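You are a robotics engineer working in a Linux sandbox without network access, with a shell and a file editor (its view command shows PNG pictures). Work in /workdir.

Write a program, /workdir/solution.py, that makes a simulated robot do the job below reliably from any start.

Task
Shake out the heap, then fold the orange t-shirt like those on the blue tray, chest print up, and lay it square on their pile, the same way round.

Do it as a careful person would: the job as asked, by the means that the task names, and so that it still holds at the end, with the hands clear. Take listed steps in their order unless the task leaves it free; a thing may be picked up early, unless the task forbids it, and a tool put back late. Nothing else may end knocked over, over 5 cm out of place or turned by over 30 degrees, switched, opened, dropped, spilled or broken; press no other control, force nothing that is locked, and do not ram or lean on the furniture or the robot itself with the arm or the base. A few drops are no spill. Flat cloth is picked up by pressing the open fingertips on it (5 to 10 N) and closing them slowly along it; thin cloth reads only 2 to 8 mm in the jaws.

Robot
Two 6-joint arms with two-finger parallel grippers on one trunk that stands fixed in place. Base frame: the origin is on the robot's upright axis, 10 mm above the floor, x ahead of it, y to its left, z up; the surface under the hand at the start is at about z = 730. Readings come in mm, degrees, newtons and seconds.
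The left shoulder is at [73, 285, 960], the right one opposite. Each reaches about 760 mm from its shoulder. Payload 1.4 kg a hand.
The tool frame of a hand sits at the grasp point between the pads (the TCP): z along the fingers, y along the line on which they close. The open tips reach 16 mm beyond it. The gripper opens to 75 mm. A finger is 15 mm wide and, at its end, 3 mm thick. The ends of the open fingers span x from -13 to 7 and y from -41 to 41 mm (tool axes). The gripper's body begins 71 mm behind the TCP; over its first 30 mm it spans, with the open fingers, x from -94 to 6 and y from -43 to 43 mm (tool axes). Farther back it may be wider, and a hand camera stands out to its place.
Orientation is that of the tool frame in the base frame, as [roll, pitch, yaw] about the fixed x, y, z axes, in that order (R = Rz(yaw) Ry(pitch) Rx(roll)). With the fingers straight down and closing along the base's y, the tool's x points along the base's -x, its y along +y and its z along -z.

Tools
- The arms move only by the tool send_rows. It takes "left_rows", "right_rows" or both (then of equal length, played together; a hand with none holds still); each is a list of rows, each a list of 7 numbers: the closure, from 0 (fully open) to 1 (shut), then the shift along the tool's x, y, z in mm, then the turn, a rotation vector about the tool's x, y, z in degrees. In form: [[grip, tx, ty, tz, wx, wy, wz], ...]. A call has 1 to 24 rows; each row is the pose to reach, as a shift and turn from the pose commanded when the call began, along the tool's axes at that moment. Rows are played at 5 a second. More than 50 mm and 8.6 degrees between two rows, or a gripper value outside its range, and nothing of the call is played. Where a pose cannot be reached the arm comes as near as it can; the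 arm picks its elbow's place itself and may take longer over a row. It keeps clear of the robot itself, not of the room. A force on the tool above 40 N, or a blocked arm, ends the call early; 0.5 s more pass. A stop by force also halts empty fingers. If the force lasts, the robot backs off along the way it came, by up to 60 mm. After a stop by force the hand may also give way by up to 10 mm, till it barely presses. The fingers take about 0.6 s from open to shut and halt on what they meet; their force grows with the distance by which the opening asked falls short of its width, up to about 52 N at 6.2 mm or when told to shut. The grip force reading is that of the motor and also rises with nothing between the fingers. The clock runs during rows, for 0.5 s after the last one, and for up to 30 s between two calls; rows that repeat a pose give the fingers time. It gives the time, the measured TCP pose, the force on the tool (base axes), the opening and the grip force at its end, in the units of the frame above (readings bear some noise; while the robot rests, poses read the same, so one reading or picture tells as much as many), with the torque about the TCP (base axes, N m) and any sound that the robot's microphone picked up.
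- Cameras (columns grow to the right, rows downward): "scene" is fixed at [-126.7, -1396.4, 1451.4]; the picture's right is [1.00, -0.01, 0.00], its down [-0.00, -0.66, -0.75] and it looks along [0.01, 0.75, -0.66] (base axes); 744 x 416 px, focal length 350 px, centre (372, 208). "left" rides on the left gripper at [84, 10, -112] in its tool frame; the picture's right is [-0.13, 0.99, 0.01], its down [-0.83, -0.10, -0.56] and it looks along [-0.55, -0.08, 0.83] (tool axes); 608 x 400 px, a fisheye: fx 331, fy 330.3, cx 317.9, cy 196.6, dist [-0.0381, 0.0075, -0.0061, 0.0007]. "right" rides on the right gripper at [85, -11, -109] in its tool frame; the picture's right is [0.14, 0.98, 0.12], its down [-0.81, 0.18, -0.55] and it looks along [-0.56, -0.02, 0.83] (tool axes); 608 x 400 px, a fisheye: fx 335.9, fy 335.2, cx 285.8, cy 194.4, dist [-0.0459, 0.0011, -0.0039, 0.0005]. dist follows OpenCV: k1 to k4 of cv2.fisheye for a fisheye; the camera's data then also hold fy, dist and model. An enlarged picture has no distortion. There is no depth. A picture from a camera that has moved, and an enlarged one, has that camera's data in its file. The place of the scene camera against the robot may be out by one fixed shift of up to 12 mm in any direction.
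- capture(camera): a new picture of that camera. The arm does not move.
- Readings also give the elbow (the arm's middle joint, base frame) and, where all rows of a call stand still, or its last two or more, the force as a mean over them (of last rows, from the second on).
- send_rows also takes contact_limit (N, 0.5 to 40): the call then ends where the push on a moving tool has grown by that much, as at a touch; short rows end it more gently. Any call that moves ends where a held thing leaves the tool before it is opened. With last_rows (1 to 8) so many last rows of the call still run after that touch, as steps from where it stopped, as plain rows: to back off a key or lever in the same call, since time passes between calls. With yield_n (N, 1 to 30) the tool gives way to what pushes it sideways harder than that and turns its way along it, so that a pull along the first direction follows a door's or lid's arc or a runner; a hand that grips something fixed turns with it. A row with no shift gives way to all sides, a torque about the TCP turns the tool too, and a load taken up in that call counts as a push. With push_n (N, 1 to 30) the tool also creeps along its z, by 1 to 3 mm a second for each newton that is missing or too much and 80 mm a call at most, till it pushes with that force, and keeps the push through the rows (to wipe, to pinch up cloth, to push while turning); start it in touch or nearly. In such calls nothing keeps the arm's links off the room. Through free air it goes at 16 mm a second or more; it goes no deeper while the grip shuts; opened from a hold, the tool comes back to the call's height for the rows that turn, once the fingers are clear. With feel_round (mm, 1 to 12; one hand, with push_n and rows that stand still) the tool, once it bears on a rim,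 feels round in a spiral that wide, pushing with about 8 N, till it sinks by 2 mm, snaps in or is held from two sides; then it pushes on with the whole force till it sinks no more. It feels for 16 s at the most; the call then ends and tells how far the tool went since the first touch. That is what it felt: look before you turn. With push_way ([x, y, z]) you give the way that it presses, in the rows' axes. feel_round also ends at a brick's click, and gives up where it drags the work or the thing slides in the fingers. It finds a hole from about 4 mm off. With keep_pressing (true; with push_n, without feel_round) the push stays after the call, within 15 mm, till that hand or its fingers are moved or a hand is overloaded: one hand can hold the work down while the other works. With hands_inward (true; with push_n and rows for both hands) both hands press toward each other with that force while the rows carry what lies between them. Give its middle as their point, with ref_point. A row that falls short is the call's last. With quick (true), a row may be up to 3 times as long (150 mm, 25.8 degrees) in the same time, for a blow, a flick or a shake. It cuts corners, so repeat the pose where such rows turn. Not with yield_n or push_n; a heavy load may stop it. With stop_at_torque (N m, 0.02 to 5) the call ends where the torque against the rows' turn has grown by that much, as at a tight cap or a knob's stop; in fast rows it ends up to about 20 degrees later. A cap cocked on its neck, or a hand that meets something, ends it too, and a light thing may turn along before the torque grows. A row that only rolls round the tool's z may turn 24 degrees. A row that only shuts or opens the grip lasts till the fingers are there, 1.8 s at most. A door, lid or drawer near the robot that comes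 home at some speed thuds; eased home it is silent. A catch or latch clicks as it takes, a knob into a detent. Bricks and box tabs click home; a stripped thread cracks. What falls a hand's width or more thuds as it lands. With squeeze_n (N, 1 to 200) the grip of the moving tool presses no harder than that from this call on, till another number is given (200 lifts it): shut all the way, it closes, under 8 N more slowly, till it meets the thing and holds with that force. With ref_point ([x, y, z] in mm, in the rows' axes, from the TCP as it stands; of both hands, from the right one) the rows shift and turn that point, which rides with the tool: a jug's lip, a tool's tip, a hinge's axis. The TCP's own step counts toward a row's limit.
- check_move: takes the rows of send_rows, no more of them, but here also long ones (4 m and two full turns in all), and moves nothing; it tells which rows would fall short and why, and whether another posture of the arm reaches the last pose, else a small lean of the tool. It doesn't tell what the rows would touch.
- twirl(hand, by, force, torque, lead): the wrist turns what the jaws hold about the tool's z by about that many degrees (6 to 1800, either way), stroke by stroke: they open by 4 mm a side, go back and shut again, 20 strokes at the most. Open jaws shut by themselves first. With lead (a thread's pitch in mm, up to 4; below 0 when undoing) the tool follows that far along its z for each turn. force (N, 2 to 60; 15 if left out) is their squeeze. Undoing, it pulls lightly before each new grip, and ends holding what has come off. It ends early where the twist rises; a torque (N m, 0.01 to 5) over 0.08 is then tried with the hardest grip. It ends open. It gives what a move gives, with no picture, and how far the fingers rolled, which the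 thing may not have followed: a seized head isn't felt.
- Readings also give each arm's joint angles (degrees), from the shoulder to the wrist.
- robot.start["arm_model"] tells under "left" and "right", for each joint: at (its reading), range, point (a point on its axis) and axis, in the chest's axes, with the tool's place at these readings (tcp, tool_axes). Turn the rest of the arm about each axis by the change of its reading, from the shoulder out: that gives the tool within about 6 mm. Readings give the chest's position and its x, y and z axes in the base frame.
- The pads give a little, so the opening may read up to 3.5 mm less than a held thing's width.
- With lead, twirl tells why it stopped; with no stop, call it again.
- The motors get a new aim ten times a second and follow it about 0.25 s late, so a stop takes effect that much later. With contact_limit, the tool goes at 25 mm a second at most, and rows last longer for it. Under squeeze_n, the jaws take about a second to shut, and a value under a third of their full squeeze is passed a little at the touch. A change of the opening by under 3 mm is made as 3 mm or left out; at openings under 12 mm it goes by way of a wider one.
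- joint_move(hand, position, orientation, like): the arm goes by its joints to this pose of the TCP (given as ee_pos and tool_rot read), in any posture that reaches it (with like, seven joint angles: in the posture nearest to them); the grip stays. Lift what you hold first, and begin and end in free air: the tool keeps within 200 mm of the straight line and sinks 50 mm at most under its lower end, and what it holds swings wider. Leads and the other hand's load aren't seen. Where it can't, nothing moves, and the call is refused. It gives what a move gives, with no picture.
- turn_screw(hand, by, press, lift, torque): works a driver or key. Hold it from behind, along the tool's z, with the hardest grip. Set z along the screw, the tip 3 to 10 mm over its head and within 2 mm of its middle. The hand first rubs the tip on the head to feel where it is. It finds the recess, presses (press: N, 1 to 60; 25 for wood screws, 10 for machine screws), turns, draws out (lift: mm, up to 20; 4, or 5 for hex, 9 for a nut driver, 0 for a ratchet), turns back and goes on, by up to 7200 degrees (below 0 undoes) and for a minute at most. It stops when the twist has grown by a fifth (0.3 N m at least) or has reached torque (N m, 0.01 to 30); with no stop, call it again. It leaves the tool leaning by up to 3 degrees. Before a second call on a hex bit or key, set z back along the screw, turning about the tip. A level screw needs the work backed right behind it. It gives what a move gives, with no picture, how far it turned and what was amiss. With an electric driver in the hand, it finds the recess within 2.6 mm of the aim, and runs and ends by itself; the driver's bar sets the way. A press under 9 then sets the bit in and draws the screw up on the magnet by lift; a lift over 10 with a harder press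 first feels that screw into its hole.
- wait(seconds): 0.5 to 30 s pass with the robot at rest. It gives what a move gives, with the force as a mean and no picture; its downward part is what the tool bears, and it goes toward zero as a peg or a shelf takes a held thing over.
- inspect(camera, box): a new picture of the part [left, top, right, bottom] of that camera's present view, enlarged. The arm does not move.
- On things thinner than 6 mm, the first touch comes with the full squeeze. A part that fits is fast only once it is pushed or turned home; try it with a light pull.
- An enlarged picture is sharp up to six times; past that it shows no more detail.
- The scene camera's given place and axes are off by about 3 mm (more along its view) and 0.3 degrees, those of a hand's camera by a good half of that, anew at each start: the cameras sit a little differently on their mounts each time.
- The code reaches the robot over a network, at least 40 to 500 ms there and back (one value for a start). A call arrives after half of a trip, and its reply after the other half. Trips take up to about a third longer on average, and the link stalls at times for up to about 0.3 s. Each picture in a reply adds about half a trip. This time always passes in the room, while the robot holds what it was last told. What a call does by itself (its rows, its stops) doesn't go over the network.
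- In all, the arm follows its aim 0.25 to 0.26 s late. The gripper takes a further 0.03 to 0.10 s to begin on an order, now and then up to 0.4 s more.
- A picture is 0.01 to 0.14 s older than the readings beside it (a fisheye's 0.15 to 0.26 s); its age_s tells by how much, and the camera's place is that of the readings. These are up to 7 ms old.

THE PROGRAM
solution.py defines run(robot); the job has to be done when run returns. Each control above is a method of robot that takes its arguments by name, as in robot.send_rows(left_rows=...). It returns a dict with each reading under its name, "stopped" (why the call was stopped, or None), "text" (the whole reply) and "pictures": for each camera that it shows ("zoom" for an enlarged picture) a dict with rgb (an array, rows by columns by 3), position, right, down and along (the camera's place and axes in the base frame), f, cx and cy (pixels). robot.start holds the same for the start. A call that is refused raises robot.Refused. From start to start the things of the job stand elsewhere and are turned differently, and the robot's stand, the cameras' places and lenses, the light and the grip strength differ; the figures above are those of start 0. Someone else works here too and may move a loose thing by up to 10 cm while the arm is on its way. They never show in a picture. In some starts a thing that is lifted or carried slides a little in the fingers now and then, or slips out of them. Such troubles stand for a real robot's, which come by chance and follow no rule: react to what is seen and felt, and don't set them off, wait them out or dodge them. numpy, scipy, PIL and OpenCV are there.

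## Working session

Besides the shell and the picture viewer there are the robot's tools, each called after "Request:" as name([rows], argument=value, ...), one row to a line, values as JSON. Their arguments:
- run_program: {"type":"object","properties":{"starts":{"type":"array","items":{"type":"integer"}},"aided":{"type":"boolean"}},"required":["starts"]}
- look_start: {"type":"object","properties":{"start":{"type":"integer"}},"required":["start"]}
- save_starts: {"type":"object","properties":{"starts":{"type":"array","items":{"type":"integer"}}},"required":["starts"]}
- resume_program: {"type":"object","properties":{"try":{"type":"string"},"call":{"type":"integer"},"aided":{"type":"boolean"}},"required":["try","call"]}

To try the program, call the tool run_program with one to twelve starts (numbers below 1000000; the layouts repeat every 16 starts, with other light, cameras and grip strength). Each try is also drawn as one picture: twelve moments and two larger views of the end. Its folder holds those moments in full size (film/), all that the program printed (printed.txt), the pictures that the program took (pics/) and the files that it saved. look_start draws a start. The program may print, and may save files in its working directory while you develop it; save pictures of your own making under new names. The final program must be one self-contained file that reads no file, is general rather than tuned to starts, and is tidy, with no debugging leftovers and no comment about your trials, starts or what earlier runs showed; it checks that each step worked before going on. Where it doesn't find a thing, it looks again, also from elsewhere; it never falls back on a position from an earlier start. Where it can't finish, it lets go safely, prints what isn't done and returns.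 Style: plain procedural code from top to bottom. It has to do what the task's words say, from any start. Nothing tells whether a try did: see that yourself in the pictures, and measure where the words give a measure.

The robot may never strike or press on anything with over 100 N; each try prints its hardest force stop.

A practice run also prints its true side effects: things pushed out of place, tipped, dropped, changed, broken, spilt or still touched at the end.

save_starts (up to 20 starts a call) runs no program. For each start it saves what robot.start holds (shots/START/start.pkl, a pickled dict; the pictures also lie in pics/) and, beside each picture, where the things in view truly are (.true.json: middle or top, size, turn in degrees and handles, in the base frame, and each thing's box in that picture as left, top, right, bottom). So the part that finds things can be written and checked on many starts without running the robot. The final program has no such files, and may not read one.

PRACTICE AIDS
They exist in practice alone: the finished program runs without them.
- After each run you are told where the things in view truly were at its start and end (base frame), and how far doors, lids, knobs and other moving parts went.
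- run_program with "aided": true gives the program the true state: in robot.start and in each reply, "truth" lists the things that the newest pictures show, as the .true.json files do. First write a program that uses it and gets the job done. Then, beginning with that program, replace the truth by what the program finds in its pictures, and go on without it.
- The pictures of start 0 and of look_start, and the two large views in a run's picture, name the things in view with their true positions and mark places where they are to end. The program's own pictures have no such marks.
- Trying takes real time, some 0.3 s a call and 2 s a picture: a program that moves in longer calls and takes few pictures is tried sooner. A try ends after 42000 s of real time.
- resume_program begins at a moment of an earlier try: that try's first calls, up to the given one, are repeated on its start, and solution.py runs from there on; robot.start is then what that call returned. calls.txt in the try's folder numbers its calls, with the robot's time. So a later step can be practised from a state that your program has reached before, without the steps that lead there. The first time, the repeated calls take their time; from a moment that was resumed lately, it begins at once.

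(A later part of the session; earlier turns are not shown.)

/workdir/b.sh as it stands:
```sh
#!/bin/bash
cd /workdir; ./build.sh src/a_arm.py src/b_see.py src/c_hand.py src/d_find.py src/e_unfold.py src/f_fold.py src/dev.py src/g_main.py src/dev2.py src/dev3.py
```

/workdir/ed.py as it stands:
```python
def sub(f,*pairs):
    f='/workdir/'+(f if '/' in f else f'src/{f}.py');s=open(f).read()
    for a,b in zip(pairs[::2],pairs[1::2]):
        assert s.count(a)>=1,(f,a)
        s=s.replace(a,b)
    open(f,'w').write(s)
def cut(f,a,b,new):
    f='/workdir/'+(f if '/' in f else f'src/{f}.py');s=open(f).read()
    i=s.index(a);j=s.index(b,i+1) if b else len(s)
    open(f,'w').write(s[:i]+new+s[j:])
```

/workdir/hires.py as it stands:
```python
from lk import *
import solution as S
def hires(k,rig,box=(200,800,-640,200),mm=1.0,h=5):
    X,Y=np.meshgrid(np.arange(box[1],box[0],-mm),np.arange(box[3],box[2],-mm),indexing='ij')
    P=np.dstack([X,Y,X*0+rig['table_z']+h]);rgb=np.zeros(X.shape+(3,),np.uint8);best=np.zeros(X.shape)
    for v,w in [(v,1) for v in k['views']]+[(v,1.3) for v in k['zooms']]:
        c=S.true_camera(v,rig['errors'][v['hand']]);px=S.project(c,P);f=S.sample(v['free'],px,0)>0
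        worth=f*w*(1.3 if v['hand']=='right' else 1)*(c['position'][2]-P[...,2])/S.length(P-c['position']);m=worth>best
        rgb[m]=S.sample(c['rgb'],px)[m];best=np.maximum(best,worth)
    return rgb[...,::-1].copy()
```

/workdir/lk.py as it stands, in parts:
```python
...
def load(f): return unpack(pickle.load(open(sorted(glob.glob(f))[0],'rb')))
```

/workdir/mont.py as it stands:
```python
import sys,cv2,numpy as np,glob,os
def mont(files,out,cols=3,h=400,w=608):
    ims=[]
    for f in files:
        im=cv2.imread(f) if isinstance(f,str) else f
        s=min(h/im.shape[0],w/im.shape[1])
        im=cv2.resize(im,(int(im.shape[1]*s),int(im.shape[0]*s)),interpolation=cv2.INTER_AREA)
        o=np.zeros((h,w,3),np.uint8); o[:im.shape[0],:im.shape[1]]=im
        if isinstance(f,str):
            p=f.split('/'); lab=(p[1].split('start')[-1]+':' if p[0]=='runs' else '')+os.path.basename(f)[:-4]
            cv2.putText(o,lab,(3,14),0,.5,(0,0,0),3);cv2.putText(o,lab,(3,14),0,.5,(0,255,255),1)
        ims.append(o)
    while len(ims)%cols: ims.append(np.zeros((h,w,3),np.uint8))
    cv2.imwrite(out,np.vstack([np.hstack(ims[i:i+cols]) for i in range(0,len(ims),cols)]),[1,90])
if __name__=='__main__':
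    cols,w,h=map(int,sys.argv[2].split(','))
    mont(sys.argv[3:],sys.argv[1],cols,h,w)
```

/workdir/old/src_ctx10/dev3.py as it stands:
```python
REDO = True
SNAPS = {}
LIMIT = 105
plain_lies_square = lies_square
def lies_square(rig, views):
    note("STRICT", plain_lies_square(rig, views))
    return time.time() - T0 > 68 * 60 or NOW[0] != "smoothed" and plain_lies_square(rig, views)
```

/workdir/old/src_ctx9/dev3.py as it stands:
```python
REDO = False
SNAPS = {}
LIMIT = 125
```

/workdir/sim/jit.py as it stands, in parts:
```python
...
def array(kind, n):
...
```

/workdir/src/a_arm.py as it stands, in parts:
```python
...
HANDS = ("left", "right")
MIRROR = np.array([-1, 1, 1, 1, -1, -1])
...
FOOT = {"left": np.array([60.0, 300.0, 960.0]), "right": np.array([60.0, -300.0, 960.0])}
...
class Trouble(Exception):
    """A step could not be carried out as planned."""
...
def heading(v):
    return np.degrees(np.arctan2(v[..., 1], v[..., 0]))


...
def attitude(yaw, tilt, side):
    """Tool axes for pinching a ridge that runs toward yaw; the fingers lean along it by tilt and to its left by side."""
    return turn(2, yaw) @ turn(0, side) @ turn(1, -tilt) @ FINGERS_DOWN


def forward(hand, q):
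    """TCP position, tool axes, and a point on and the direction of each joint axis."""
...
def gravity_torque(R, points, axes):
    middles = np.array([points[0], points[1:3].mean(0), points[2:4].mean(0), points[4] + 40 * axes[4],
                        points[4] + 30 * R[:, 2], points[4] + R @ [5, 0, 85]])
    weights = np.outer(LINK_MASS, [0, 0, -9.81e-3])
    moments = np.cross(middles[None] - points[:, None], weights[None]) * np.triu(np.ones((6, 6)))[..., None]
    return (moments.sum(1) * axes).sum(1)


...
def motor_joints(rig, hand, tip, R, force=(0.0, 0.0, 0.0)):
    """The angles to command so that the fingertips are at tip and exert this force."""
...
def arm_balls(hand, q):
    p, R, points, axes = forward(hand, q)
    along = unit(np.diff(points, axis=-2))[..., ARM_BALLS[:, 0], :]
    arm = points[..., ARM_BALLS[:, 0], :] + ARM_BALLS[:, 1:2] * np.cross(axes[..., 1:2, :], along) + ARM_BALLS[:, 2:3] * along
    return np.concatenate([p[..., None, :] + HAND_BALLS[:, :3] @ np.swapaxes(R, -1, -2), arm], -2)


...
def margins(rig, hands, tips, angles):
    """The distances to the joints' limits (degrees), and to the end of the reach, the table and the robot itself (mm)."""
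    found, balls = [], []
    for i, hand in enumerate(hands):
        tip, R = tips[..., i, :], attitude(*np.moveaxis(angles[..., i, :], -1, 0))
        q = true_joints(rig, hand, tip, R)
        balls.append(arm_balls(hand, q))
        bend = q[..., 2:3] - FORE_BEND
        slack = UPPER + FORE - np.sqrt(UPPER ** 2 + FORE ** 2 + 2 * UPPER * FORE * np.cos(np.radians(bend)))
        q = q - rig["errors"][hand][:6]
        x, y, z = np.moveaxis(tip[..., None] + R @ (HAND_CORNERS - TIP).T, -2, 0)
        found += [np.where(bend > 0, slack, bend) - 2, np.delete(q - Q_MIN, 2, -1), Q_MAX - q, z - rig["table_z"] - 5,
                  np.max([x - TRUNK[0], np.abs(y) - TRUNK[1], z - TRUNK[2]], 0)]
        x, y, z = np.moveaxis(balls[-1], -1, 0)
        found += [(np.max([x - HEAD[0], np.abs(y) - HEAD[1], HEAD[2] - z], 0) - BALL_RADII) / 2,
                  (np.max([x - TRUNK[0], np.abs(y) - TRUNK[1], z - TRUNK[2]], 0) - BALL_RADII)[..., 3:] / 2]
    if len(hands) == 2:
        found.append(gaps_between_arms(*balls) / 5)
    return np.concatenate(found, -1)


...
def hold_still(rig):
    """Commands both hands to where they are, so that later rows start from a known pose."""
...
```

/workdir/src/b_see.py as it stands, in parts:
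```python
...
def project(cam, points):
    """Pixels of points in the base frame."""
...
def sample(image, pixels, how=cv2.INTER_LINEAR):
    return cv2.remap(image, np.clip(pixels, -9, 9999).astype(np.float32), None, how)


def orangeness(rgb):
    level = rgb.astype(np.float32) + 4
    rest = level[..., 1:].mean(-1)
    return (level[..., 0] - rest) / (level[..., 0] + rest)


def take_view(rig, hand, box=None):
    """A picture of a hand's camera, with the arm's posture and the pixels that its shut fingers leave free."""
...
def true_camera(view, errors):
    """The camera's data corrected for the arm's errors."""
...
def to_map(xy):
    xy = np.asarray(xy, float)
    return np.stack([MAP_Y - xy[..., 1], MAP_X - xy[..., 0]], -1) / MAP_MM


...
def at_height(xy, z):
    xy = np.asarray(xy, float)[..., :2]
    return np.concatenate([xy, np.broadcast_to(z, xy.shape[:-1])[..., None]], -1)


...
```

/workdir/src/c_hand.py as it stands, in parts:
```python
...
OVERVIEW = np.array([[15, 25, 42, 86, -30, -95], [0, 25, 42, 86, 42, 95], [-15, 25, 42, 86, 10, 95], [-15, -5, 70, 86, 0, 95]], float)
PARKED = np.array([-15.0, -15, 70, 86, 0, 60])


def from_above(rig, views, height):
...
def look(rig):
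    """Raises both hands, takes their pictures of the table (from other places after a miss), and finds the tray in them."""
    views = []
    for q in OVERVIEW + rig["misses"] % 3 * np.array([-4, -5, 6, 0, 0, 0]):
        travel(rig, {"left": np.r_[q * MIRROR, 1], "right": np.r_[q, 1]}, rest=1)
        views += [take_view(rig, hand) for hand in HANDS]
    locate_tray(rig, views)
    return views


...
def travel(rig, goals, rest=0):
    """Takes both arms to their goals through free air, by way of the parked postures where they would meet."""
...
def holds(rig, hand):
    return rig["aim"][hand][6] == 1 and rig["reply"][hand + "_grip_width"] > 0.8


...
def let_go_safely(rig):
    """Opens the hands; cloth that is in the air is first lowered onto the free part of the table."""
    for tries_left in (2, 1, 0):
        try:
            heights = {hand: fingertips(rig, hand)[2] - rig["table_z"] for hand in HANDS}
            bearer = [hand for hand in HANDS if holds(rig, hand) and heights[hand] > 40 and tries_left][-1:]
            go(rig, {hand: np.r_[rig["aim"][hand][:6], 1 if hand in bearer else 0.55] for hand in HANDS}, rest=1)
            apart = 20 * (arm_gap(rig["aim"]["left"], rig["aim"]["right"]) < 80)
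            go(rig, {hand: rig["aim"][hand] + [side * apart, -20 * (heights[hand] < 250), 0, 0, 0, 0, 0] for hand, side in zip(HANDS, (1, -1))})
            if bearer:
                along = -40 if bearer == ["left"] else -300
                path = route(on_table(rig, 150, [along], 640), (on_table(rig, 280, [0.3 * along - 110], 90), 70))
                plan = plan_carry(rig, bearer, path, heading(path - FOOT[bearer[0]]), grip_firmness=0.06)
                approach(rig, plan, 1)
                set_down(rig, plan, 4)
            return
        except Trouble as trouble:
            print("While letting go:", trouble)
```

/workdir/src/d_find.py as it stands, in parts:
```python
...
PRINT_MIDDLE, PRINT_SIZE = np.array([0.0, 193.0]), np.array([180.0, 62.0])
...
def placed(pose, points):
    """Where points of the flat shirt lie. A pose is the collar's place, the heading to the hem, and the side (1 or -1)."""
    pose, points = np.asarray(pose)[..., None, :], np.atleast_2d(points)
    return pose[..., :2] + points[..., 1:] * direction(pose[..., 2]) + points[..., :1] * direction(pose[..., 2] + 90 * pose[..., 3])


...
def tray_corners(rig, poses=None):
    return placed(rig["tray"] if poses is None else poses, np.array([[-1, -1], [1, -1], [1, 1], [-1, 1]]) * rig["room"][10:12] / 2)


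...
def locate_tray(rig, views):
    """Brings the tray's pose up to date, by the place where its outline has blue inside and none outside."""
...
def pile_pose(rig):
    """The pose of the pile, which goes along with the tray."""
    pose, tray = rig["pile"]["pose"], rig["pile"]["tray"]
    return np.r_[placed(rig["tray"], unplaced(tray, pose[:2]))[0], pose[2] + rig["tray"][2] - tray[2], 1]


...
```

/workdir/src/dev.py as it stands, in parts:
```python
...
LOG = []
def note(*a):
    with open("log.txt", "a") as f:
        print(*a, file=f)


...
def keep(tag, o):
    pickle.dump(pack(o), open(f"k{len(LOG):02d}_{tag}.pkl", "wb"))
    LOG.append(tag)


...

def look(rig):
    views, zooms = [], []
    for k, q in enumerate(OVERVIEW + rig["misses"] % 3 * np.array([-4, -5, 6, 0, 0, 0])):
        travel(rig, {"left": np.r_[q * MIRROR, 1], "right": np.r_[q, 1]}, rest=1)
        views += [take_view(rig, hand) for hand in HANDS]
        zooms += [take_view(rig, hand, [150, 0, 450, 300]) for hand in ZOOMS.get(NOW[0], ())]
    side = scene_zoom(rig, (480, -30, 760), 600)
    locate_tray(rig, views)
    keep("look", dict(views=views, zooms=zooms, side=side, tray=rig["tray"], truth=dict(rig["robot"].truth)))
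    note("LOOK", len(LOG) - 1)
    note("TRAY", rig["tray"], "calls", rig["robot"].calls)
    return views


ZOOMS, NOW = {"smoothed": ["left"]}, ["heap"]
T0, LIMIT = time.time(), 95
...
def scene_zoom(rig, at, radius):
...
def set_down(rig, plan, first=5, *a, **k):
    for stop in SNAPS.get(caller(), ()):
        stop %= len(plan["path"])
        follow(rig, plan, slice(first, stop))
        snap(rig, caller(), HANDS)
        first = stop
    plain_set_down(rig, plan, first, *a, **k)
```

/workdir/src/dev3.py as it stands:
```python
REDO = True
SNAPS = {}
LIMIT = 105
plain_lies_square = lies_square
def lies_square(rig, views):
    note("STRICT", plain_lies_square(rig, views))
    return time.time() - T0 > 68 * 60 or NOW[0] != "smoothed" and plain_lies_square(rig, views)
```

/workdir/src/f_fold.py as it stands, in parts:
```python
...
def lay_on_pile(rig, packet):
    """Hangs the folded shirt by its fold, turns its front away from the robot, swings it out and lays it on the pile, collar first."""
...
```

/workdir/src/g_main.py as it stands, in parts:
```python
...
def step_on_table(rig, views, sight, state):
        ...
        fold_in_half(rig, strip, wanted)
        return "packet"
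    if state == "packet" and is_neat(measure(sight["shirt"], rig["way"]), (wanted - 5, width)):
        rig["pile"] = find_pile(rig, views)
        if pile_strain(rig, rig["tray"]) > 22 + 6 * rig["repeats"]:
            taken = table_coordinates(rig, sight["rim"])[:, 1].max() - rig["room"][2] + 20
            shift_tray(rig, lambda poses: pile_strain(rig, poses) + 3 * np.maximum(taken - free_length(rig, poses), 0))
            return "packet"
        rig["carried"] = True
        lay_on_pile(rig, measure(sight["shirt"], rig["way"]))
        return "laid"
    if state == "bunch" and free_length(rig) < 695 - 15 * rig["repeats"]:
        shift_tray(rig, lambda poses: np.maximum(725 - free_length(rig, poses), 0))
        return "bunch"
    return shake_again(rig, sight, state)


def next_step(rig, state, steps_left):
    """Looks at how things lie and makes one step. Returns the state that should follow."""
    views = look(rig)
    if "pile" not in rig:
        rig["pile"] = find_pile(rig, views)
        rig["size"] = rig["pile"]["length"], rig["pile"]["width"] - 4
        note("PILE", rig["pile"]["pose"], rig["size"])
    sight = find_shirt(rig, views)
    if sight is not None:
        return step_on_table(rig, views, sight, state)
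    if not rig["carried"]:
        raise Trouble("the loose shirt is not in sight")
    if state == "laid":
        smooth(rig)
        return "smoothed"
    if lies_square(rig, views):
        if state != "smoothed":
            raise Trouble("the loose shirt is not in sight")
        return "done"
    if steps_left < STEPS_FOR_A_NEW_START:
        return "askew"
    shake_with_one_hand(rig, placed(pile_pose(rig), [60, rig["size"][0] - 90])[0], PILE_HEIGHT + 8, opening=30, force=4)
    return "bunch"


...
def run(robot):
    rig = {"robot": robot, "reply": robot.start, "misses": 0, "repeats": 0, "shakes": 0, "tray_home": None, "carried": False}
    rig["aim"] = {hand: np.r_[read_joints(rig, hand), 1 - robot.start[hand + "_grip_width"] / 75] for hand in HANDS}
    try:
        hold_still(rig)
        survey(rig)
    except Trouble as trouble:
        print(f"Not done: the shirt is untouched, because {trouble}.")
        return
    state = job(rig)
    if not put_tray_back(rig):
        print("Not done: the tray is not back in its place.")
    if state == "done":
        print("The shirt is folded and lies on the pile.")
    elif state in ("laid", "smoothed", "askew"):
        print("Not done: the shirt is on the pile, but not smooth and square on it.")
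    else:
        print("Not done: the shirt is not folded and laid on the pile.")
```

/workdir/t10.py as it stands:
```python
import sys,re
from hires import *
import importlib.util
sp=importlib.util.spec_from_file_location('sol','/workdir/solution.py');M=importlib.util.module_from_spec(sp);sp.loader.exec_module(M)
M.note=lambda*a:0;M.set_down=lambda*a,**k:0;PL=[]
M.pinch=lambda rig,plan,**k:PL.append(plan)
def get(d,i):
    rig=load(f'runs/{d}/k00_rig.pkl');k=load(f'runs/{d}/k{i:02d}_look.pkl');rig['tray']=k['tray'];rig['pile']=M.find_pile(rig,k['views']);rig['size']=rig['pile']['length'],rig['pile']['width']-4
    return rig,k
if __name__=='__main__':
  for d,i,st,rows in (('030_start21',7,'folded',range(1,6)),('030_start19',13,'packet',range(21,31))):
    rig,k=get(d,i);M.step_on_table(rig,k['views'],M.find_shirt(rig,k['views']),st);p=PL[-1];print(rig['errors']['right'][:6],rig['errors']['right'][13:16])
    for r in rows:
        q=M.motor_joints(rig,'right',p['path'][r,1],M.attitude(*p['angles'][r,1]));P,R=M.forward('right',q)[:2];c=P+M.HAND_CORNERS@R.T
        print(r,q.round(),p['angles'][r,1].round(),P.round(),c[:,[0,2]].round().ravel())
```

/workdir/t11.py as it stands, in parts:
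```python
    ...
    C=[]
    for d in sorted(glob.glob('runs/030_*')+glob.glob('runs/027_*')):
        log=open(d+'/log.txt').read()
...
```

```bash
cd /workdir && export OMP_NUM_THREADS=1 && cat > t12.py <<'E'
from t10 import *
import pickle
d,rig,packet=[c for c in pickle.load(open('v/packets.pkl','rb')) if c[0]=='030_start25'][0]
rig['tray']=rig['tray'].copy();rig['tray'][2]=float(sys.argv[1]);rig['pile']={**rig['pile'],'pose':M.pile_pose(rig),'tray':rig['tray']};M.lay_on_pile(rig,packet);p=PL[-1]
for r in range(4,len(p['path'])):
    print(r,*[M.motor_joints(rig,h,p['path'][r,i],M.attitude(*p['angles'][r,i])).round() for i,h in enumerate(M.HANDS)],p['angles'][r].ravel().round(),M.heading(p['path'][r]-M.FEET).round())
E
python3 t12.py -24 | tr -s ' ' | tr -d '.'
```

```text
4 [-56 45 98 12 14 -55] [ 27 73 42 66 -10 12] [ -1 24 -12 12 1 -11] [-55 24]
5 [-53 39 96 19 6 -52] [20 63 49 66 8 7] [ -3 20 -16 12 0 6] [-55 24]
6 [-53 30 86 38 8 -48] [17 54 46 74 19 10] [ -6 22 -13 6 2 17] [-54 25]
7 [-53 29 63 65 13 -38] [14 47 38 81 29 20] [-14 24 -4 -4 3 30] [-52 26]
8 [-51 24 48 80 16 -20] [13 39 35 78 35 37] [-27 30 4 -17 2 41] [-46 29]
9 [-46 14 50 81 17 8] [17 33 35 73 32 56] [-43 34 18 -31 -1 47] [-37 33]
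10 [-34 6 56 80 12 36] [26 31 34 71 23 73] [-60 27 28 -44 -6 46] [-24 38]
11 [-17 2 61 78 -2 64] [36 29 37 68 8 91] [-76 21 32 -58 -9 45] [-12 44]
12 [ -1 2 63 78 -17 89] [ 47 29 40 63 -7 106] [-90 19 36 -69 -11 47] [-3 49]
13 [ 9 4 63 78 -27 106] [ 54 25 51 49 -17 111] [-100 17 40 -75 -13 54] [ 2 53]
14 [ 12 3 67 73 -30 111] [ 58 23 60 37 -25 112] [-103 15 44 -78 -14 61] [ 4 55]
15 [ 11 4 69 66 -32 110] [ 56 24 60 35 -28 111] [-105 15 48 -81 -13 63] [ 3 52]
16 [ 9 9 67 60 -34 109] [ 52 27 56 36 -27 109] [-107 16 52 -83 -11 64] [ 0 48]
17 [ 6 19 56 58 -35 108] [ 46 33 47 37 -23 106] [-109 17 55 -83 -10 64] [-2 43]
18 [ 4 26 47 57 -35 106] [ 42 37 41 37 -20 103] [-109 18 56 -81 -9 65] [-3 41]
19 [ 5 17 71 43 -35 106] [ 44 31 62 24 -22 103] [-109 18 55 -78 -5 64] [-3 42]
20 [ 7 7 102 25 -34 108] [ 49 28 85 7 -26 105] [-107 17 53 -73 -1 63] [-1 46]
21 [ 11 -0 126 13 -32 109] [ 57 30 98 -3 -31 108] [-104 15 49 -68 3 60] [ 2 51]
22 [ 15 -6 144 5 -28 110] [ 64 34 104 -9 -32 110] [-100 13 44 -61 5 57] [ 7 58]
23 [ 19 -6 155 -0 -23 111] [ 69 40 102 -6 -28 111] [-96 10 37 -53 6 50] [12 64]
24 [ 20 1 157 -4 -19 111] [ 69 46 90 10 -20 111] [-94 9 31 -48 6 37] [15 67]
25 [ 23 -2 160 -3 -18 113] [ 71 49 79 26 -17 112] [-93 7 30 -45 7 29] [19 69]
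26 [ 59 59 105 83 -44 -114] [ 70 60 53 54 -9 112] [-137 26 73 -44 5 15] [23 71]
27 [ 58 52 107 82 -41 -113] [ 70 46 80 27 -9 110] [-158 7 71 -44 -0 27] [23 71]
28 [ 58 41 112 81 -41 -112] [ 71 36 96 9 -11 109] [-173 -8 65 -45 -4 39] [23 71]
29 [ 58 27 116 81 -45 -112] [ 71 28 101 6 -12 108] [-184 -25 57 -47 -6 45] [23 71]
30 [ 60 17 118 84 -57 -114] [ 72 20 100 13 -15 109] [-187 -40 59 -48 -6 48] [23 71]
```

```bash
cd /workdir && export OMP_NUM_THREADS=1 && python3 - <<'E'
from ed import *
sub('a_arm','''        balls.append(arm_balls(hand, q))
''','''        q[..., 5] = np.unwrap(q[..., 5], period=360)
        balls.append(arm_balls(hand, q))
''','"""The distances to the joints\' limits (degrees), and','"""Along a path, the distances to the joints\' limits (degrees), and')
E
./b.sh; python3 t11.py; python3 t12.py -24 | tr -s ' ' | tr -d '.' | tail -9; cat sim/dry.py | head -60
```

```text
027_start12 [512. 252.]  -7: s 8 j 32 r  0 | -30: s52 j 33 r  0 | -20: s28 j 32 r  0 |  10: s55 j 32 r -3 |  22: s84 j 38 r-25
027_start14 [507. 252.]  -9: s 1 j 32 r  1 | -30: s52 j 32 r  1 | -20: s29 j 31 r  1 |  10: s53 j 32 r -2 |  22: s83 j 38 r-24
027_start2 [448. 277.]   0: s 4 j 28 r  0 | -30: s65 j 41 r  0 | -20: s42 j 32 r  0 |  10: s31 j 27 r  1 |  22: s63 j 28 r -1
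027_start3 [450. 255.] -12: s17 j 34 r  2 | -30: s60 j 31 r  2 | -20: s37 j 36 r  1 |  10: s28 j 27 r  2 |  22: s58 j 26 r  2
030_start16 [460. 303.]  -5: s 3 j 28 r -2 | -30: s67 j 38 r -1 | -20: s43 j 34 r -1 |  10: s50 j 28 r  0 |  22: s86 j 32 r-19
030_start18 [447. 274.]   1: s 0 j 27 r -2 | -30: s64 j 39 r -1 | -20: s41 j 33 r -1 |  10: s24 j 27 r  0 |  22: s55 j 27 r  1
030_start19 [439. 150.] -26: s16 j 34 r  1 | -30: s24 j 38 r  2 | -20: s 0 j 29 r  1 |  10: s 0 j 29 r  1 |  22: s 0 j 30 r  1
030_start20 [508. 244.]  -9: s 0 j 31 r -2 | -30: s50 j 34 r -1 | -20: s26 j 31 r -2 |  10: s50 j 31 r  0 |  22: s79 j 34 r-17
030_start23 [545. 202.] -17: s 6 j 31 r  0 | -30: s36 j 30 r  1 | -20: s11 j 31 r  1 |  10: s53 j 31 r -1 |  22: s81 j 34 r-15
030_start25 [464. 229.] -11: s 0 j 29 r -2 | -30: s48 j 33 r -1 | -20: s23 j 29 r -1 |  10: s10 j 29 r  0 |  22: s40 j 29 r  1
030_start28 [508. 255.]  -6: s 6 j 32 r -2 | -30: s53 j 31 r  0 | -20: s29 j 31 r  0 |  10: s51 j 32 r -1 |  22: s81 j 35 r-20
030_start29 [448. 240.]  -7: s 0 j 29 r  2 | -30: s57 j 33 r  1 | -20: s33 j 29 r  2 |  10: s 6 j 29 r  2 |  22: s36 j 30 r  3
22 [ 15 -6 143 5 -28 109] [ 64 34 104 -9 -32 110] [-98 14 44 -61 5 57] [ 7 58]
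23 [ 19 -6 155 0 -24 111] [ 69 40 102 -6 -28 111] [-94 12 37 -53 6 50] [12 64]
24 [ 20 1 157 -3 -20 111] [ 69 46 90 10 -20 111] [-92 11 30 -48 6 37] [15 67]
25 [ 22 -1 156 3 -17 111] [ 71 49 79 26 -17 112] [-90 9 27 -45 7 29] [19 69]
26 [ 25 -5 157 7 -15 111] [ 70 60 54 54 -9 112] [-88 8 24 -44 5 15] [23 71]
27 [ 24 -11 157 11 -14 109] [ 69 45 82 26 -6 110] [-87 7 26 -45 -2 27] [23 71]
28 [ 24 -21 156 18 -14 109] [ 69 36 97 8 -6 108] [-87 5 30 -46 -7 38] [23 71]
29 [ 24 -28 147 30 -15 109] [ 70 28 101 6 -8 108] [-87 5 33 -48 -9 44] [23 71]
30 [ 24 -27 134 41 -15 109] [ 71 20 100 13 -11 109] [-87 5 35 -49 -9 47] [23 71]
"""the built solution.py on the local bot, from a flat shirt; catches slips of the dev wrappers"""
from bot import *
os.makedirs('/tmp/dry'+sys.argv[2]+'',exist_ok=True);os.chdir('/tmp/dry'+sys.argv[2]+'');os.system('rm -f /tmp/dry'+sys.argv[2]+'/*')
S=types.ModuleType('S');exec(compile(open('/workdir/solution.py').read(),'solution.py','exec'),S.__dict__)
b=Bot(int(sys.argv[1]));r0=b.rig(S);c=S.on_table(r0,330,(r0['room'][2]+S.left_end(r0))/2);b.flat(c[0],c[1],r0['table_yaw']-90,1)
S.survey=lambda rig:rig.update({k:r0[k] for k in ('errors','room','table','tray','table_z','table_yaw','aim')})
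S.HALF_OUTLINE[-2:,1]=645;S.SAMPLES,S.NORMALS,S.EDGES=S.outline_samples(S.HALF_OUTLINE);S.HEM_GRIP[1]=S.FAR_GRIPS[1,1]=625
S.pile_strain=lambda *a:0;S.MOST_STEPS=int(sys.argv[3]);S.FAR_TOLERANCE=99;S.is_neat=lambda *a:True
getattr(S,'plain_job',S.job).__defaults__=(sys.argv[2],);S.run(b)
```

```bash
cd /workdir && export OMP_NUM_THREADS=1 && python3 - <<'E'
from ed import *
sub('d_find','''def lies_square(rig, views):''','''def pile_height(rig, views):
    """The height over the table at which the left hand's views of the print on top of the pile agree best."""
    heights = np.arange(15, 110, 2.0)
    patch = placed(pile_pose(rig), PRINT_MIDDLE + np.mgrid[-110:111:2, -60:61:2].reshape(2, -1).T)
    points = at_height([patch] * len(heights), rig["table_z"] + heights[:, None])
    total = 0
    for view in views[::2]:
        tint = orangeness(view["cam"]["rgb"])
        detail = (tint - cv2.GaussianBlur(tint, (0, 0), 4)) * cv2.erode(view["free"], np.ones((15, 15)))
        total += sample(detail, project(true_camera(view, rig["errors"]["left"]), points))
    return heights[np.argmax((total ** 2).sum(1))]


def lies_square(rig, views):''')
E
./b.sh; cat > t13.py <<'E'
from t10 import *
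import glob,time
M.note=lambda *a:print('   ',*a)
for n in sys.argv[2].split(','):
    d=f'{sys.argv[1]}_start{n}';log=open(f'runs/{d}/log.txt').read()
    i=[int(re.search(r'LOOK (\d+)',s)[1]) for s in log.split('STATE ')[1:] if 'PLAN lay_on_pile' in s][0]
    rig,k=get(d,i);o=[]
    for f in sorted(glob.glob(f'runs/{d}/k*_look.pkl')):
        j=int(f.split('/k')[1][:2])
        if j not in(1,2) and j<i-1:continue
        k=load(f);rig['tray']=k['tray'];o.append(f"{j}{'*'*(j>i)}:{M.pile_height(rig,k['views']):.0f}")
    print(d,*o)
E
time python3 t13.py 030 16,18,19,20,23,25,28,29
```

```text
030_start16 1:35 2:37 13:25 14:33 15*:59 16*:65 17*:57 18*:15 19*:57
030_start18 1:41 2:41 16:39 17:35 18*:65 19*:67 20*:73
030_start19 1:17 2:27 12:29 13:31 14*:109 15*:15 16*:33 17*:35 18*:29 19*:87 20*:99
030_start20 1:21 2:35 11:31 12:31 13*:65 14*:69 15*:63 16*:57 17*:61
030_start23 1:33 2:57 16:27 17:27 18*:15 19*:15 20*:57
030_start25 1:29 2:33 16:31 17:31 18*:67 19*:63 20*:63 21*:67 22*:59
030_start28 1:37 2:37 16:35 17:39 18*:63 19*:63 20*:65
030_start29 1:27 2:35 16:33 17:25 18*:65 19*:63 20*:59 21*:67 22*:65 23*:67
real	0m14.473s
user	0m13.184s
sys	0m1.704s
```

```bash
cd /workdir && export OMP_NUM_THREADS=1 && cat > t14.py <<'E'
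from t10 import *
rows=[]
for d,i in (('030_start23',18),('030_start20',14),('030_start29',17),('030_start16',16)):
    rig=load(f'runs/{d}/k00_rig.pkl');k=load(f'runs/{d}/k{i:02d}_look.pkl');x,y=k['tray'][:2].round()
    rows.append(np.hstack([hires({'views':[v],'zooms':[]},rig,(x-220,x+220,y-180,y+180),2,56) for v in k['views'][::2]+k['views'][1::2]]))
print([M.true_camera(v,rig['errors'][v['hand']])['position'].round() for v in k['views'][::2]+k['views'][1::2]])
cv2.imwrite('v/m.jpg',np.vstack(rows))
E
python3 t14.py
```

```text
[array([ 454.,  339., 1293.]), array([ 412.,  174., 1326.]), array([ 465.,  281., 1263.]), array([ 339.,  256., 1277.]), array([ 464., -339., 1305.]), array([ 402., -168., 1329.]), array([ 458., -266., 1266.]), array([ 332., -237., 1281.])]
```

View /workdir/v/m.jpg

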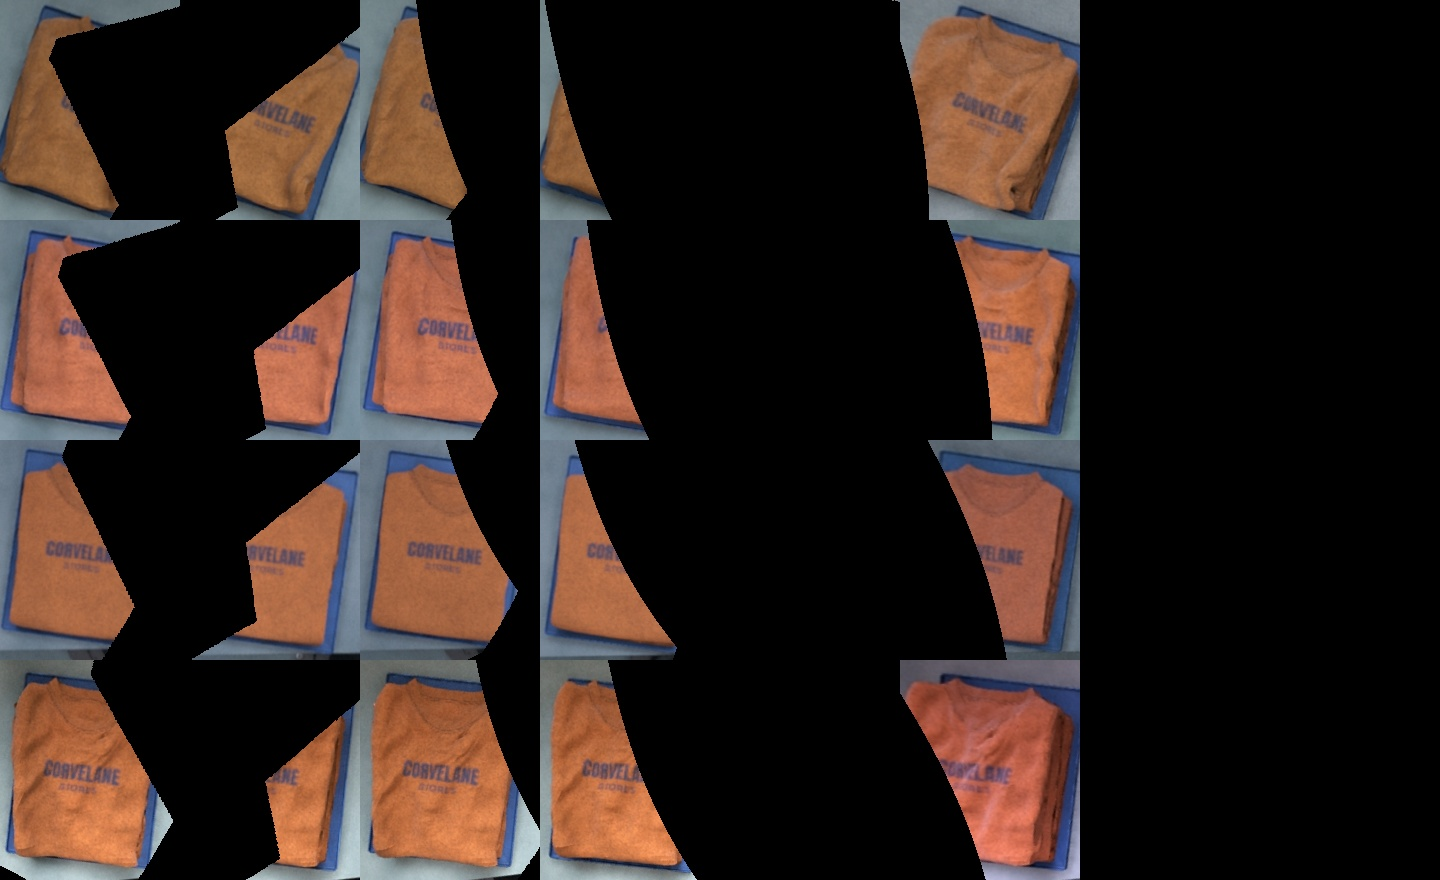

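```bash
cd /workdir && export OMP_NUM_THREADS=1 && python3 - <<'E'
from ed import *
cut('d_find','def pile_height','def lies_square','''def pile_height(rig, views):
    """The height over the table at which the views of the print on top of the pile agree best."""
    heights = np.arange(15, 110, 2.0)
    patch = placed(pile_pose(rig), PRINT_MIDDLE + np.mgrid[-100:101:2, -60:61:2].reshape(2, -1).T)
    points = at_height([patch] * len(heights), rig["table_z"] + heights[:, None])
    details = []
    for view in views:
        tint = orangeness(view["cam"]["rgb"])
        cloth = cv2.erode(view["free"] * (cv2.blur(tint, (15, 15)) > 0.12), np.ones((13, 13)))
        details.append(sample((tint - cv2.GaussianBlur(tint, (0, 0), 3)) * cloth, project(true_camera(view, rig["errors"][view["hand"]]), points)))
    return heights[np.argmax(sum((a * b).sum(1) for a, b in itertools.combinations(details, 2)))]


''')
E
./b.sh; python3 t13.py 030 16,18,19,20,23,25,28,29; python3 t13.py 027 2,3,12,14
```

```text
030_start16 1:43 2:43 13:35 14:29 15*:65 16*:71 17*:65 18*:61 19*:59
030_start18 1:41 2:39 16:39 17:33 18*:65 19*:65 20*:69
030_start19 1:17 2:27 12:29 13:49 14*:29 15*:47 16*:47 17*:47 18*:29 19*:27 20*:25
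030_start20 1:19 2:35 11:33 12:27 13*:69 14*:71 15*:71 16*:57 17*:61
030_start23 1:27 2:45 16:23 17:47 18*:77 19*:77 20*:53
030_start25 1:23 2:31 16:29 17:33 18*:67 19*:61 20*:59 21*:65 22*:63
030_start28 1:39 2:39 16:37 17:41 18*:67 19*:67 20*:63
030_start29 1:27 2:37 16:33 17:29 18*:65 19*:61 20*:59 21*:67 22*:65 23*:67
027_start2 1:29 2:35 13:33 14:27 15*:61 16*:61 17*:65
027_start3 1:37 2:41 13:39 14:29 15*:63 16*:67 17*:67
027_start12 1:39 2:39 13:35 14:43 15*:63
027_start14 1:41 2:35 9:29 10:39 11*:71 12*:63 13*:69 14*:63
```

```bash
cd /workdir && export OMP_NUM_THREADS=1 && python3 - <<'E'
import pickle
k=pickle.load(open('runs/030_start16/k16_look.pkl','rb'))
for n,v in k['truth'].items():print(n,v)
E
python3 fin.py 030 16:16,20:14,25:19,29:19 | cut -c1-10
```

```text
orange t-shirt {'name': 'orange t-shirt', 'centre': [440.0, 298.0, 780.0], 'corners': [[587.0, 144.0, 780.0], [622.0, 399.0, 806.0], [289.0, 421.0, 784.0], [273.0, 183.0, 782.0]], 'top_z': 808.0, 'own_corners': [[605.0, 397.0, 774.0], [581.0, 235.0, 779.0], [507.0, 355.0, 776.0], [536.0, 260.0, 778.0]], 'lies_open': 0.28, 'neck': [618.0, 275.0, 774.0]}
folded orange t-shirt {'name': 'folded orange t-shirt', 'centre': [457.0, 285.0, 760.0], 'corners': [[604.0, 153.0, 767.0], [605.0, 415.0, 766.0], [286.0, 417.0, 759.0], [261.0, 169.0, 752.0]], 'top_z': 773.0}
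folded orange t-shirt2 {'name': 'folded orange t-shirt', 'centre': [451.0, 278.0, 743.0], 'corners': [[592.0, 142.0, 748.0], [603.0, 402.0, 750.0], [313.0, 437.0, 749.0], [253.0, 168.0, 745.0]], 'top_z': 753.0}
shirt tray {'name': 'shirt tray', 'centre': [457.0, 279.0, 736.0], 'size': [315.0, 395.0, 12.0], 'yaw': -96.0, 'tilt': 0, 'foot_top_z': [730.0, 742.0]}
16:16 corn
20:14 corn
25:19 corn
29:19 corn
```

View /workdir/v/m.jpg

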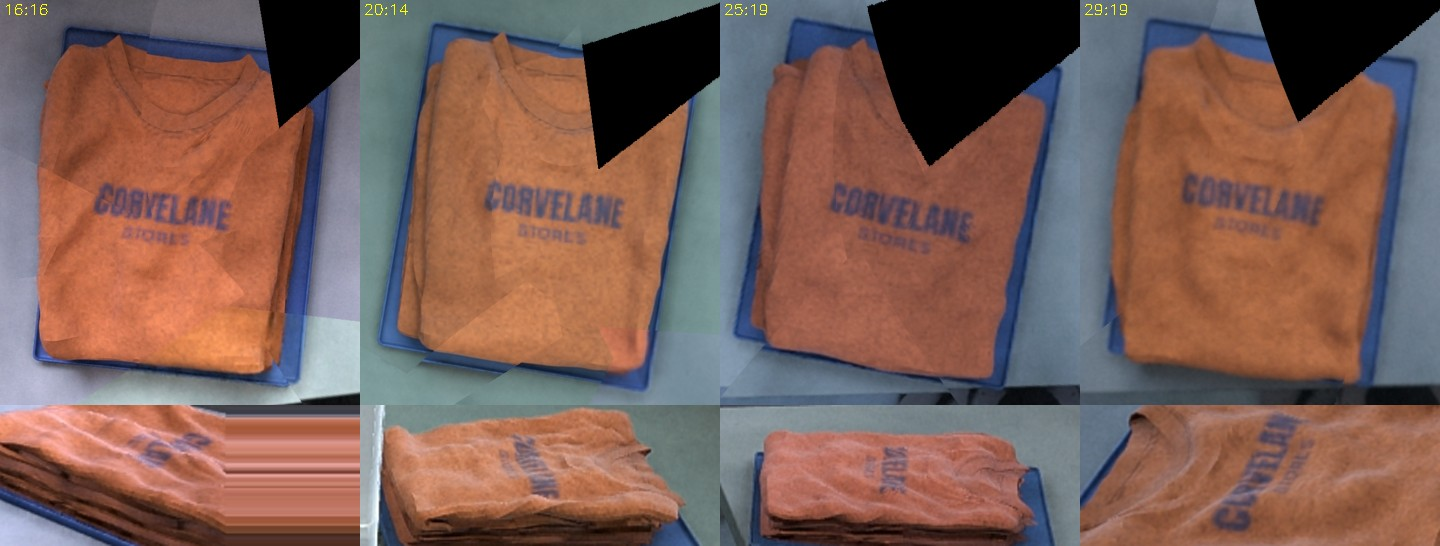

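```bash
cd /workdir && export OMP_NUM_THREADS=1 && cat > t15.py <<'E'
from t10 import *
import glob,itertools
V=[]
for d in sorted(glob.glob('runs/030_*')+glob.glob('runs/027_*')):
    rig=load(d+'/k00_rig.pkl');v=load(d+'/k01_look.pkl')['views'][0];v['cam'].pop('rgb');V.append((rig,v))
def repose(v,q):
    p0,R0=v['read'];p,R,pts,ax=M.forward('left',q);c=dict(v['cam']);T=R@R0.T
    c['position']=p+T@(c['position']-p0)
    for a in('right','down','along'):c[a]=T@c[a]
    return {**v,'cam':c,'q':q,'read':(p,R),'torque':M.gravity_torque(R,pts,ax)}
trays=[(448,275,0),(545,200,-18),(510,250,-8),(450,170,-20),(560,300,8),(460,380,5)]
rim=np.array([[a,b] for a in np.linspace(-165,165,5) for b in np.linspace(-200,200,5)])
res=[]
for q2,q3,q4 in((25,42,86),(30,42,86),(25,50,86)):
 for d1,q5,q6 in itertools.product((5,10,15),(-20,-10,0,10),(-110,-95,-80)):
  cov=[];off=[]
  for rig,v in V[::2]:
    for t in trays:
        q=np.array([d1+M.heading(np.array(t[:2])-M.FOOT['left'][:2]),q2,q3,q4,q5,q6],float)
        c=M.true_camera(repose(v,q),rig['errors']['left']);P=M.at_height(M.placed(np.r_[t,1],rim),rig['table_z']+50)
        cov.append(M.sample(v['free'],M.project(c,P)[None],0).mean());off.append(c['position']-[*t[:2],0])
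  res.append((np.mean(cov).round(3),np.min(cov),d1,q2,q3,q4,q5,q6,*np.mean(off,0).round()))
for r in sorted(res)[::-1][:14]:print(*r)
print([r for r in res if r[2:8]==(15,25,42,86,-10,-95)])
E
python3 t15.py
```

```text
0.877 0.72 15 25 42 86 -20 -95 -48.0 -33.0 1278.0
0.876 0.68 5 25 42 86 -20 -80 -95.0 -98.0 1262.0
0.868 0.72 10 25 42 86 -10 -110 -17.0 -54.0 1271.0
0.866 0.6 10 25 42 86 -20 -80 -84.0 -67.0 1262.0
0.862 0.76 10 25 42 86 -20 -95 -56.0 -67.0 1278.0
0.861 0.72 5 25 42 86 -10 -95 -55.0 -96.0 1257.0
0.857 0.76 5 25 42 86 -10 -110 -26.0 -91.0 1271.0
0.851 0.68 15 25 42 86 -10 -110 -11.0 -17.0 1271.0
0.848 0.68 15 30 42 86 -20 -95 -22.0 -28.0 1246.0
0.844 0.68 15 25 50 86 -20 -95 -40.0 -32.0 1243.0
0.843 0.76 15 25 42 86 -20 -110 -20.0 -23.0 1291.0
0.836 0.68 10 25 50 86 -20 -80 -78.0 -66.0 1231.0
0.834 0.64 5 30 42 86 -20 -80 -70.0 -97.0 1232.0
0.832 0.76 10 25 50 86 -20 -95 -47.0 -66.0 1243.0
[(np.float64(0.737), np.float64(0.56), 15, 25, 42, 86, -10, -95, np.float64(-38.0), np.float64(-27.0), np.float64(1257.0))]
```

```bash
cd /workdir && export OMP_NUM_THREADS=1 && python3 - <<'E'
s=open('t15.py').read();s=s[:s.index('res=[]')]
exec(s)
def ev(q0):
    cov=[];off=[]
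    for rig,v in V[::3]:
        for t in trays[:4]+trays[4:5]:
            q=np.array(q0,float);q[0]+=M.heading(np.array(t[:2])-M.FOOT['left'][:2])
            c=M.true_camera(repose(v,q),rig['errors']['left']);P=M.at_height(M.placed(np.r_[t,1],rim),rig['table_z']+50)
            cov.append(M.sample(v['free'],M.project(c,P)[None],0)[0]);off.append(c['position']-[*t[:2],0])
    return np.array(cov),np.mean(off,0)
rng=np.random.default_rng(0);res=[]
def sc(q):
    c,o=ev(q);return c.mean()-np.hypot(*o[:2])/1500
for q in ([15,25,42,86,-20,-95],[0,25,42,86,30,0],[0,25,42,86,-30,0],[-15,25,42,86,20,95],[10,25,42,86,-30,-50],[-10,25,42,86,30,50],[10,25,42,86,-30,-116]):
    q=np.array(q,float);s0=sc(q)
    for it in range(160):
        n=np.clip(q+rng.normal(0,1,6)*[4,4,4,4,6,10]*(1-it/200),[-99,-20,32,0,-80,-115],[99,60,99,86,80,115]).round();s1=sc(n)
        if s1>s0:q,s0=n,s1
    c,o=ev(q);print(q,c.mean().round(3),c.mean(1).min(),o.round())
E
```

```text
[  17.   28.   32.   85.  -15. -115.] 0.912 0.76 [ -11.    0. 1315.]
[-24.  27.  33.  82.  27. 100.] 0.951 0.76 [ -52.  -31. 1333.]
[ 27.  17.  45.  85. -30. -97.] 0.936 0.84 [ -94.   36. 1336.]
[-16.  21.  36.  84.  12. 115.] 0.964 0.88 [ -36.    8. 1345.]
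[  19.   19.   43.   83.  -17. -115.] 0.93 0.8 [ -43.    8. 1329.]
[-19.  22.  33.  86.  13. 115.] 0.965 0.88 [ -43.  -12. 1351.]
[  20.   10.   45.   83.  -19. -115.] 0.958 0.84 [-101.    2. 1377.]
```

```bash
cd /workdir && export OMP_NUM_THREADS=1 && python3 - <<'E'
s=open('t15.py').read();s=s[:s.index('res=[]')]
exec(s)
ims=[]
for d in sorted(glob.glob('runs/030_*'))[:8]:
    rig=load(d+'/k00_rig.pkl');k=load(d+'/k01_look.pkl');vs=k['views']
    q=np.array([20+M.heading(k['tray'][:2]-M.FOOT['left'][:2]),15,42,84,-18,-112.])
    P=M.at_height(M.MAP_POINTS,rig['table_z']+7)
    cov=lambda v:M.sample(v['free'],M.project(M.true_camera(v,rig['errors'][v['hand']]),P),0)>0
    old=cov(vs[4]);new=cov(repose(vs[4],q));rest=sum(cov(v)*1 for i,v in enumerate(vs) if i!=4)
    im=np.dstack([np.minimum(rest,3)*50]*3).astype(np.uint8);im[(rest==0)&old,2]=255;im[(rest==0)&new,1]=255
    cv2.polylines(im,[M.to_map(rig['table']).astype(np.int32),M.to_map(M.tray_corners(rig)).astype(np.int32)],True,(255,255,0),2);ims.append(cv2.resize(im,(370,260)))
cv2.imwrite('v/m.jpg',np.vstack([np.hstack(ims[:4]),np.hstack(ims[4:])]))
E
```

```text
(no output)
```

View /workdir/v/m.jpg

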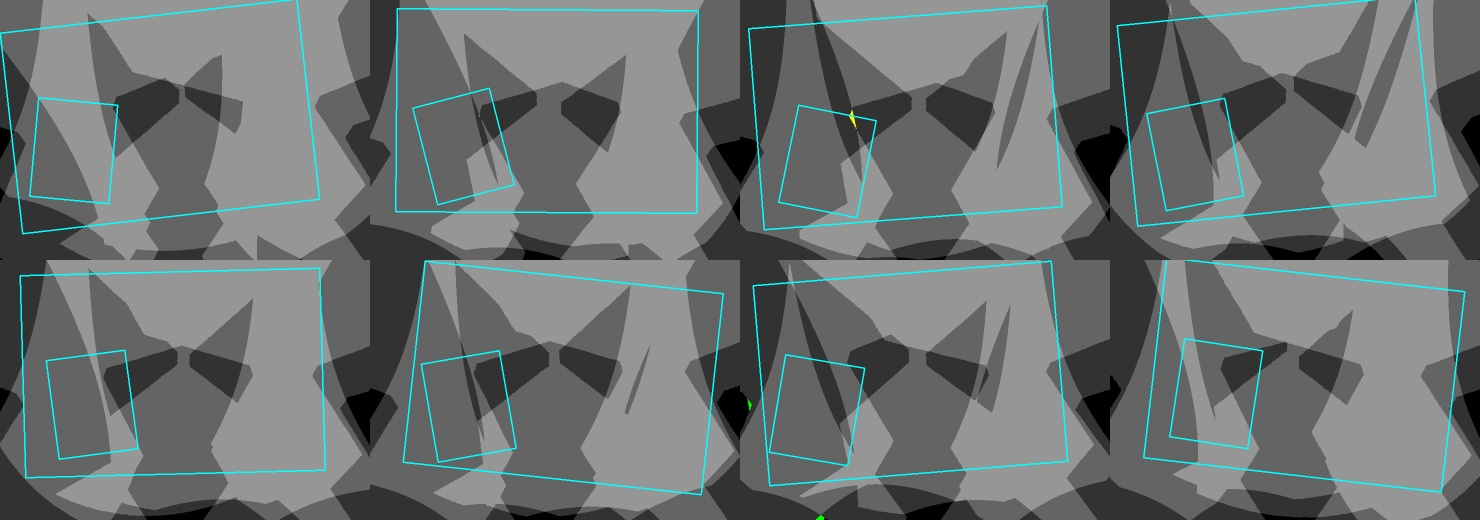

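```bash
cd /workdir && export OMP_NUM_THREADS=1 && python3 - <<'E'
from ed import *
sub('c_hand','''PARKED = np.array([-15.0, -15, 70, 86, 0, 60])
''','''PARKED = np.array([-15.0, -15, 70, 86, 0, 60])
OVER_THE_TRAY = np.array([20.0, 15, 42, 84, -18, -112])
''','''    views = []
    for q in OVERVIEW + rig["misses"] % 3 * np.array([-4, -5, 6, 0, 0, 0]):
        travel(rig, {"left": np.r_[q * MIRROR, 1], "right": np.r_[q, 1]}, rest=1)
        views += [take_view(rig, hand) for hand in HANDS]
    locate_tray(rig, views)
''','''    right = OVERVIEW + rig["misses"] % 3 * np.array([-4, -5, 6, 0, 0, 0])
    left, views = right * MIRROR, []
    left[2] = OVER_THE_TRAY + [heading(rig["tray"][:2] - FOOT["left"][:2]), 0, 0, 0, 0, 0]
    for postures in zip(left, right):
        travel(rig, {hand: np.r_[q, 1] for hand, q in zip(HANDS, postures)}, rest=1)
        views += [take_view(rig, hand) for hand in HANDS]
    if any(holds(rig, hand) for hand in HANDS):
        raise Trouble("cloth is caught in a hand")
    locate_tray(rig, views)
''','''                set_down(rig, plan, 4)
            return
''','''                set_down(rig, plan, 4)
            hold_still(rig)
            return
''')
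sub('g_main','''        rig["carried"] = True
''','''        rig["bare_height"] = pile_height(rig, views)
''','''    if not rig["carried"]:
''','''    if rig["bare_height"] is None:
''','''        if state != "smoothed":
            raise Trouble("the loose shirt is not in sight")
        return "done"
''','''        if pile_height(rig, views) < rig["bare_height"] + 10:
            raise Trouble("the shirt is neither on the table nor on the pile")
        return "done" if state == "smoothed" else "laid"
''','"carried": False','"bare_height": None')
cut('dev','def look(rig):','ZOOMS, NOW','''plain_look = look


def look(rig):
    views = plain_look(rig)
    side = scene_zoom(rig, (*rig["tray"][:2], 780), 300) if NOW[0] in ("laid", "smoothed") else scene_zoom(rig, (480, -30, 760), 600)
    keep("look", dict(views=views, zooms=[], side=side, tray=rig["tray"], truth=dict(rig["robot"].truth)))
    note("LOOK", len(LOG) - 1)
    note("TRAY", rig["tray"], "calls", rig["robot"].calls, "HEIGHT", "pile" in rig and pile_height(rig, views))
    return views


''')
open('src/dev3.py','w').write('''REDO = True
SNAPS = {}
LIMIT = 200
plain_lies_square = lies_square
def lies_square(rig, views):
    strict = plain_lies_square(rig, views)
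    note("STRICT", strict)
    return strict and (time.time() - T0 > 105 * 60 or NOW[0] != "smoothed")
''')
E
./b.sh; cd sim; (timeout 550 python3 dry.py 3 spread 3 2>&1 | tail -5; grep -v "send_rows" /tmp/dryspread/log.txt | cut -c1-150 | tail -20)
```

```text
Not done: the shirt is not folded and laid on the pile.
LOOK 0
TRAY [519.2 350.2   7.5   1. ] calls 15 HEIGHT False
PILE [680.8 376.2 187.6   1. ] (np.float64(334.5215738063206), np.float64(260.4603050213342))
FIT 7.1 [ 598.3 -541.1   88.     1. ] [ 99.  95. 100.  95.  84.  59.  99.  97.  73.] 856 True
PLAN lift_and_stretch 17 9.0 11 62 [ 465.8   97.9  732.6  461.4 -475.4  732.6] [87.  -3.2 -0.  87.6 -2.8 -0. ] [ 339.4  125.1 1357.6  355.  -513.  131
PLAN shake_with_both_hands 27 7.0 8 29 [ 339.9  106.3 1357.6  354.5 -494.2 1312.6] [ 87.4 -14.9 -65.   86.5 -16.1 -56.6] [ 717.8  115.5  758.6  732.4 
STATE folded None calls 20
LOOK 1
TRAY [519.2 351.2   7.5   1. ] calls 33 HEIGHT 41.0
FAR [ 632.6 -547.4   86.6    1. ] [ 99.  95. 100.  99.  85.  57.  98.  98.  80.] [119.7  63.6] 1.505118733097376 0
FIT 7.3 [ 632.6 -547.4   86.6    1. ] [ 99.  95. 100.  99.  85.  57.  98.  98.  80.] 0 False
PLAN lift_and_stretch 17 9.0 11 62 [ 446.    92.   732.6  434.  -454.   732.6] [86.5 -4.  -0.  88.5 -2.5 -0. ] [ 339.7  112.  1357.6  354.7 -498.9 131
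PLAN shake_with_both_hands 30 8.0 11 29 [ 340.2   92.3 1357.6  354.2 -479.2 1312.6] [ 87.1 -15.8 -64.9  87.5 -15.  -57. ] [ 734.1  102.   758.6  736.1
STATE spread None calls 38
LOOK 2
TRAY [519.2 350.2   7.5   1. ] calls 51 HEIGHT 41.0
FIT 7.3 [ 587.6 -554.2   86.9    1. ] [100.  99. 100.  91.  82.  27. 100.  97.  93.] 810 True
PLAN lift_and_stretch 17 9.0 11 62 [ 470.7   80.8  732.6  455.8 -487.2  732.6] [85.6 -3.4 -0.  86.4 -2.9 -0. ] [ 339.5  122.6 1357.6  354.9 -510.5 131
PLAN shake_with_both_hands 27 8.0 10 29 [ 339.5  120.5 1357.6  354.9 -508.3 1312.6] [ 88.  -13.7 -65.4  83.8 -17.1 -56.9] [ 717.4  129.7  758.6  732.8
END folded
```

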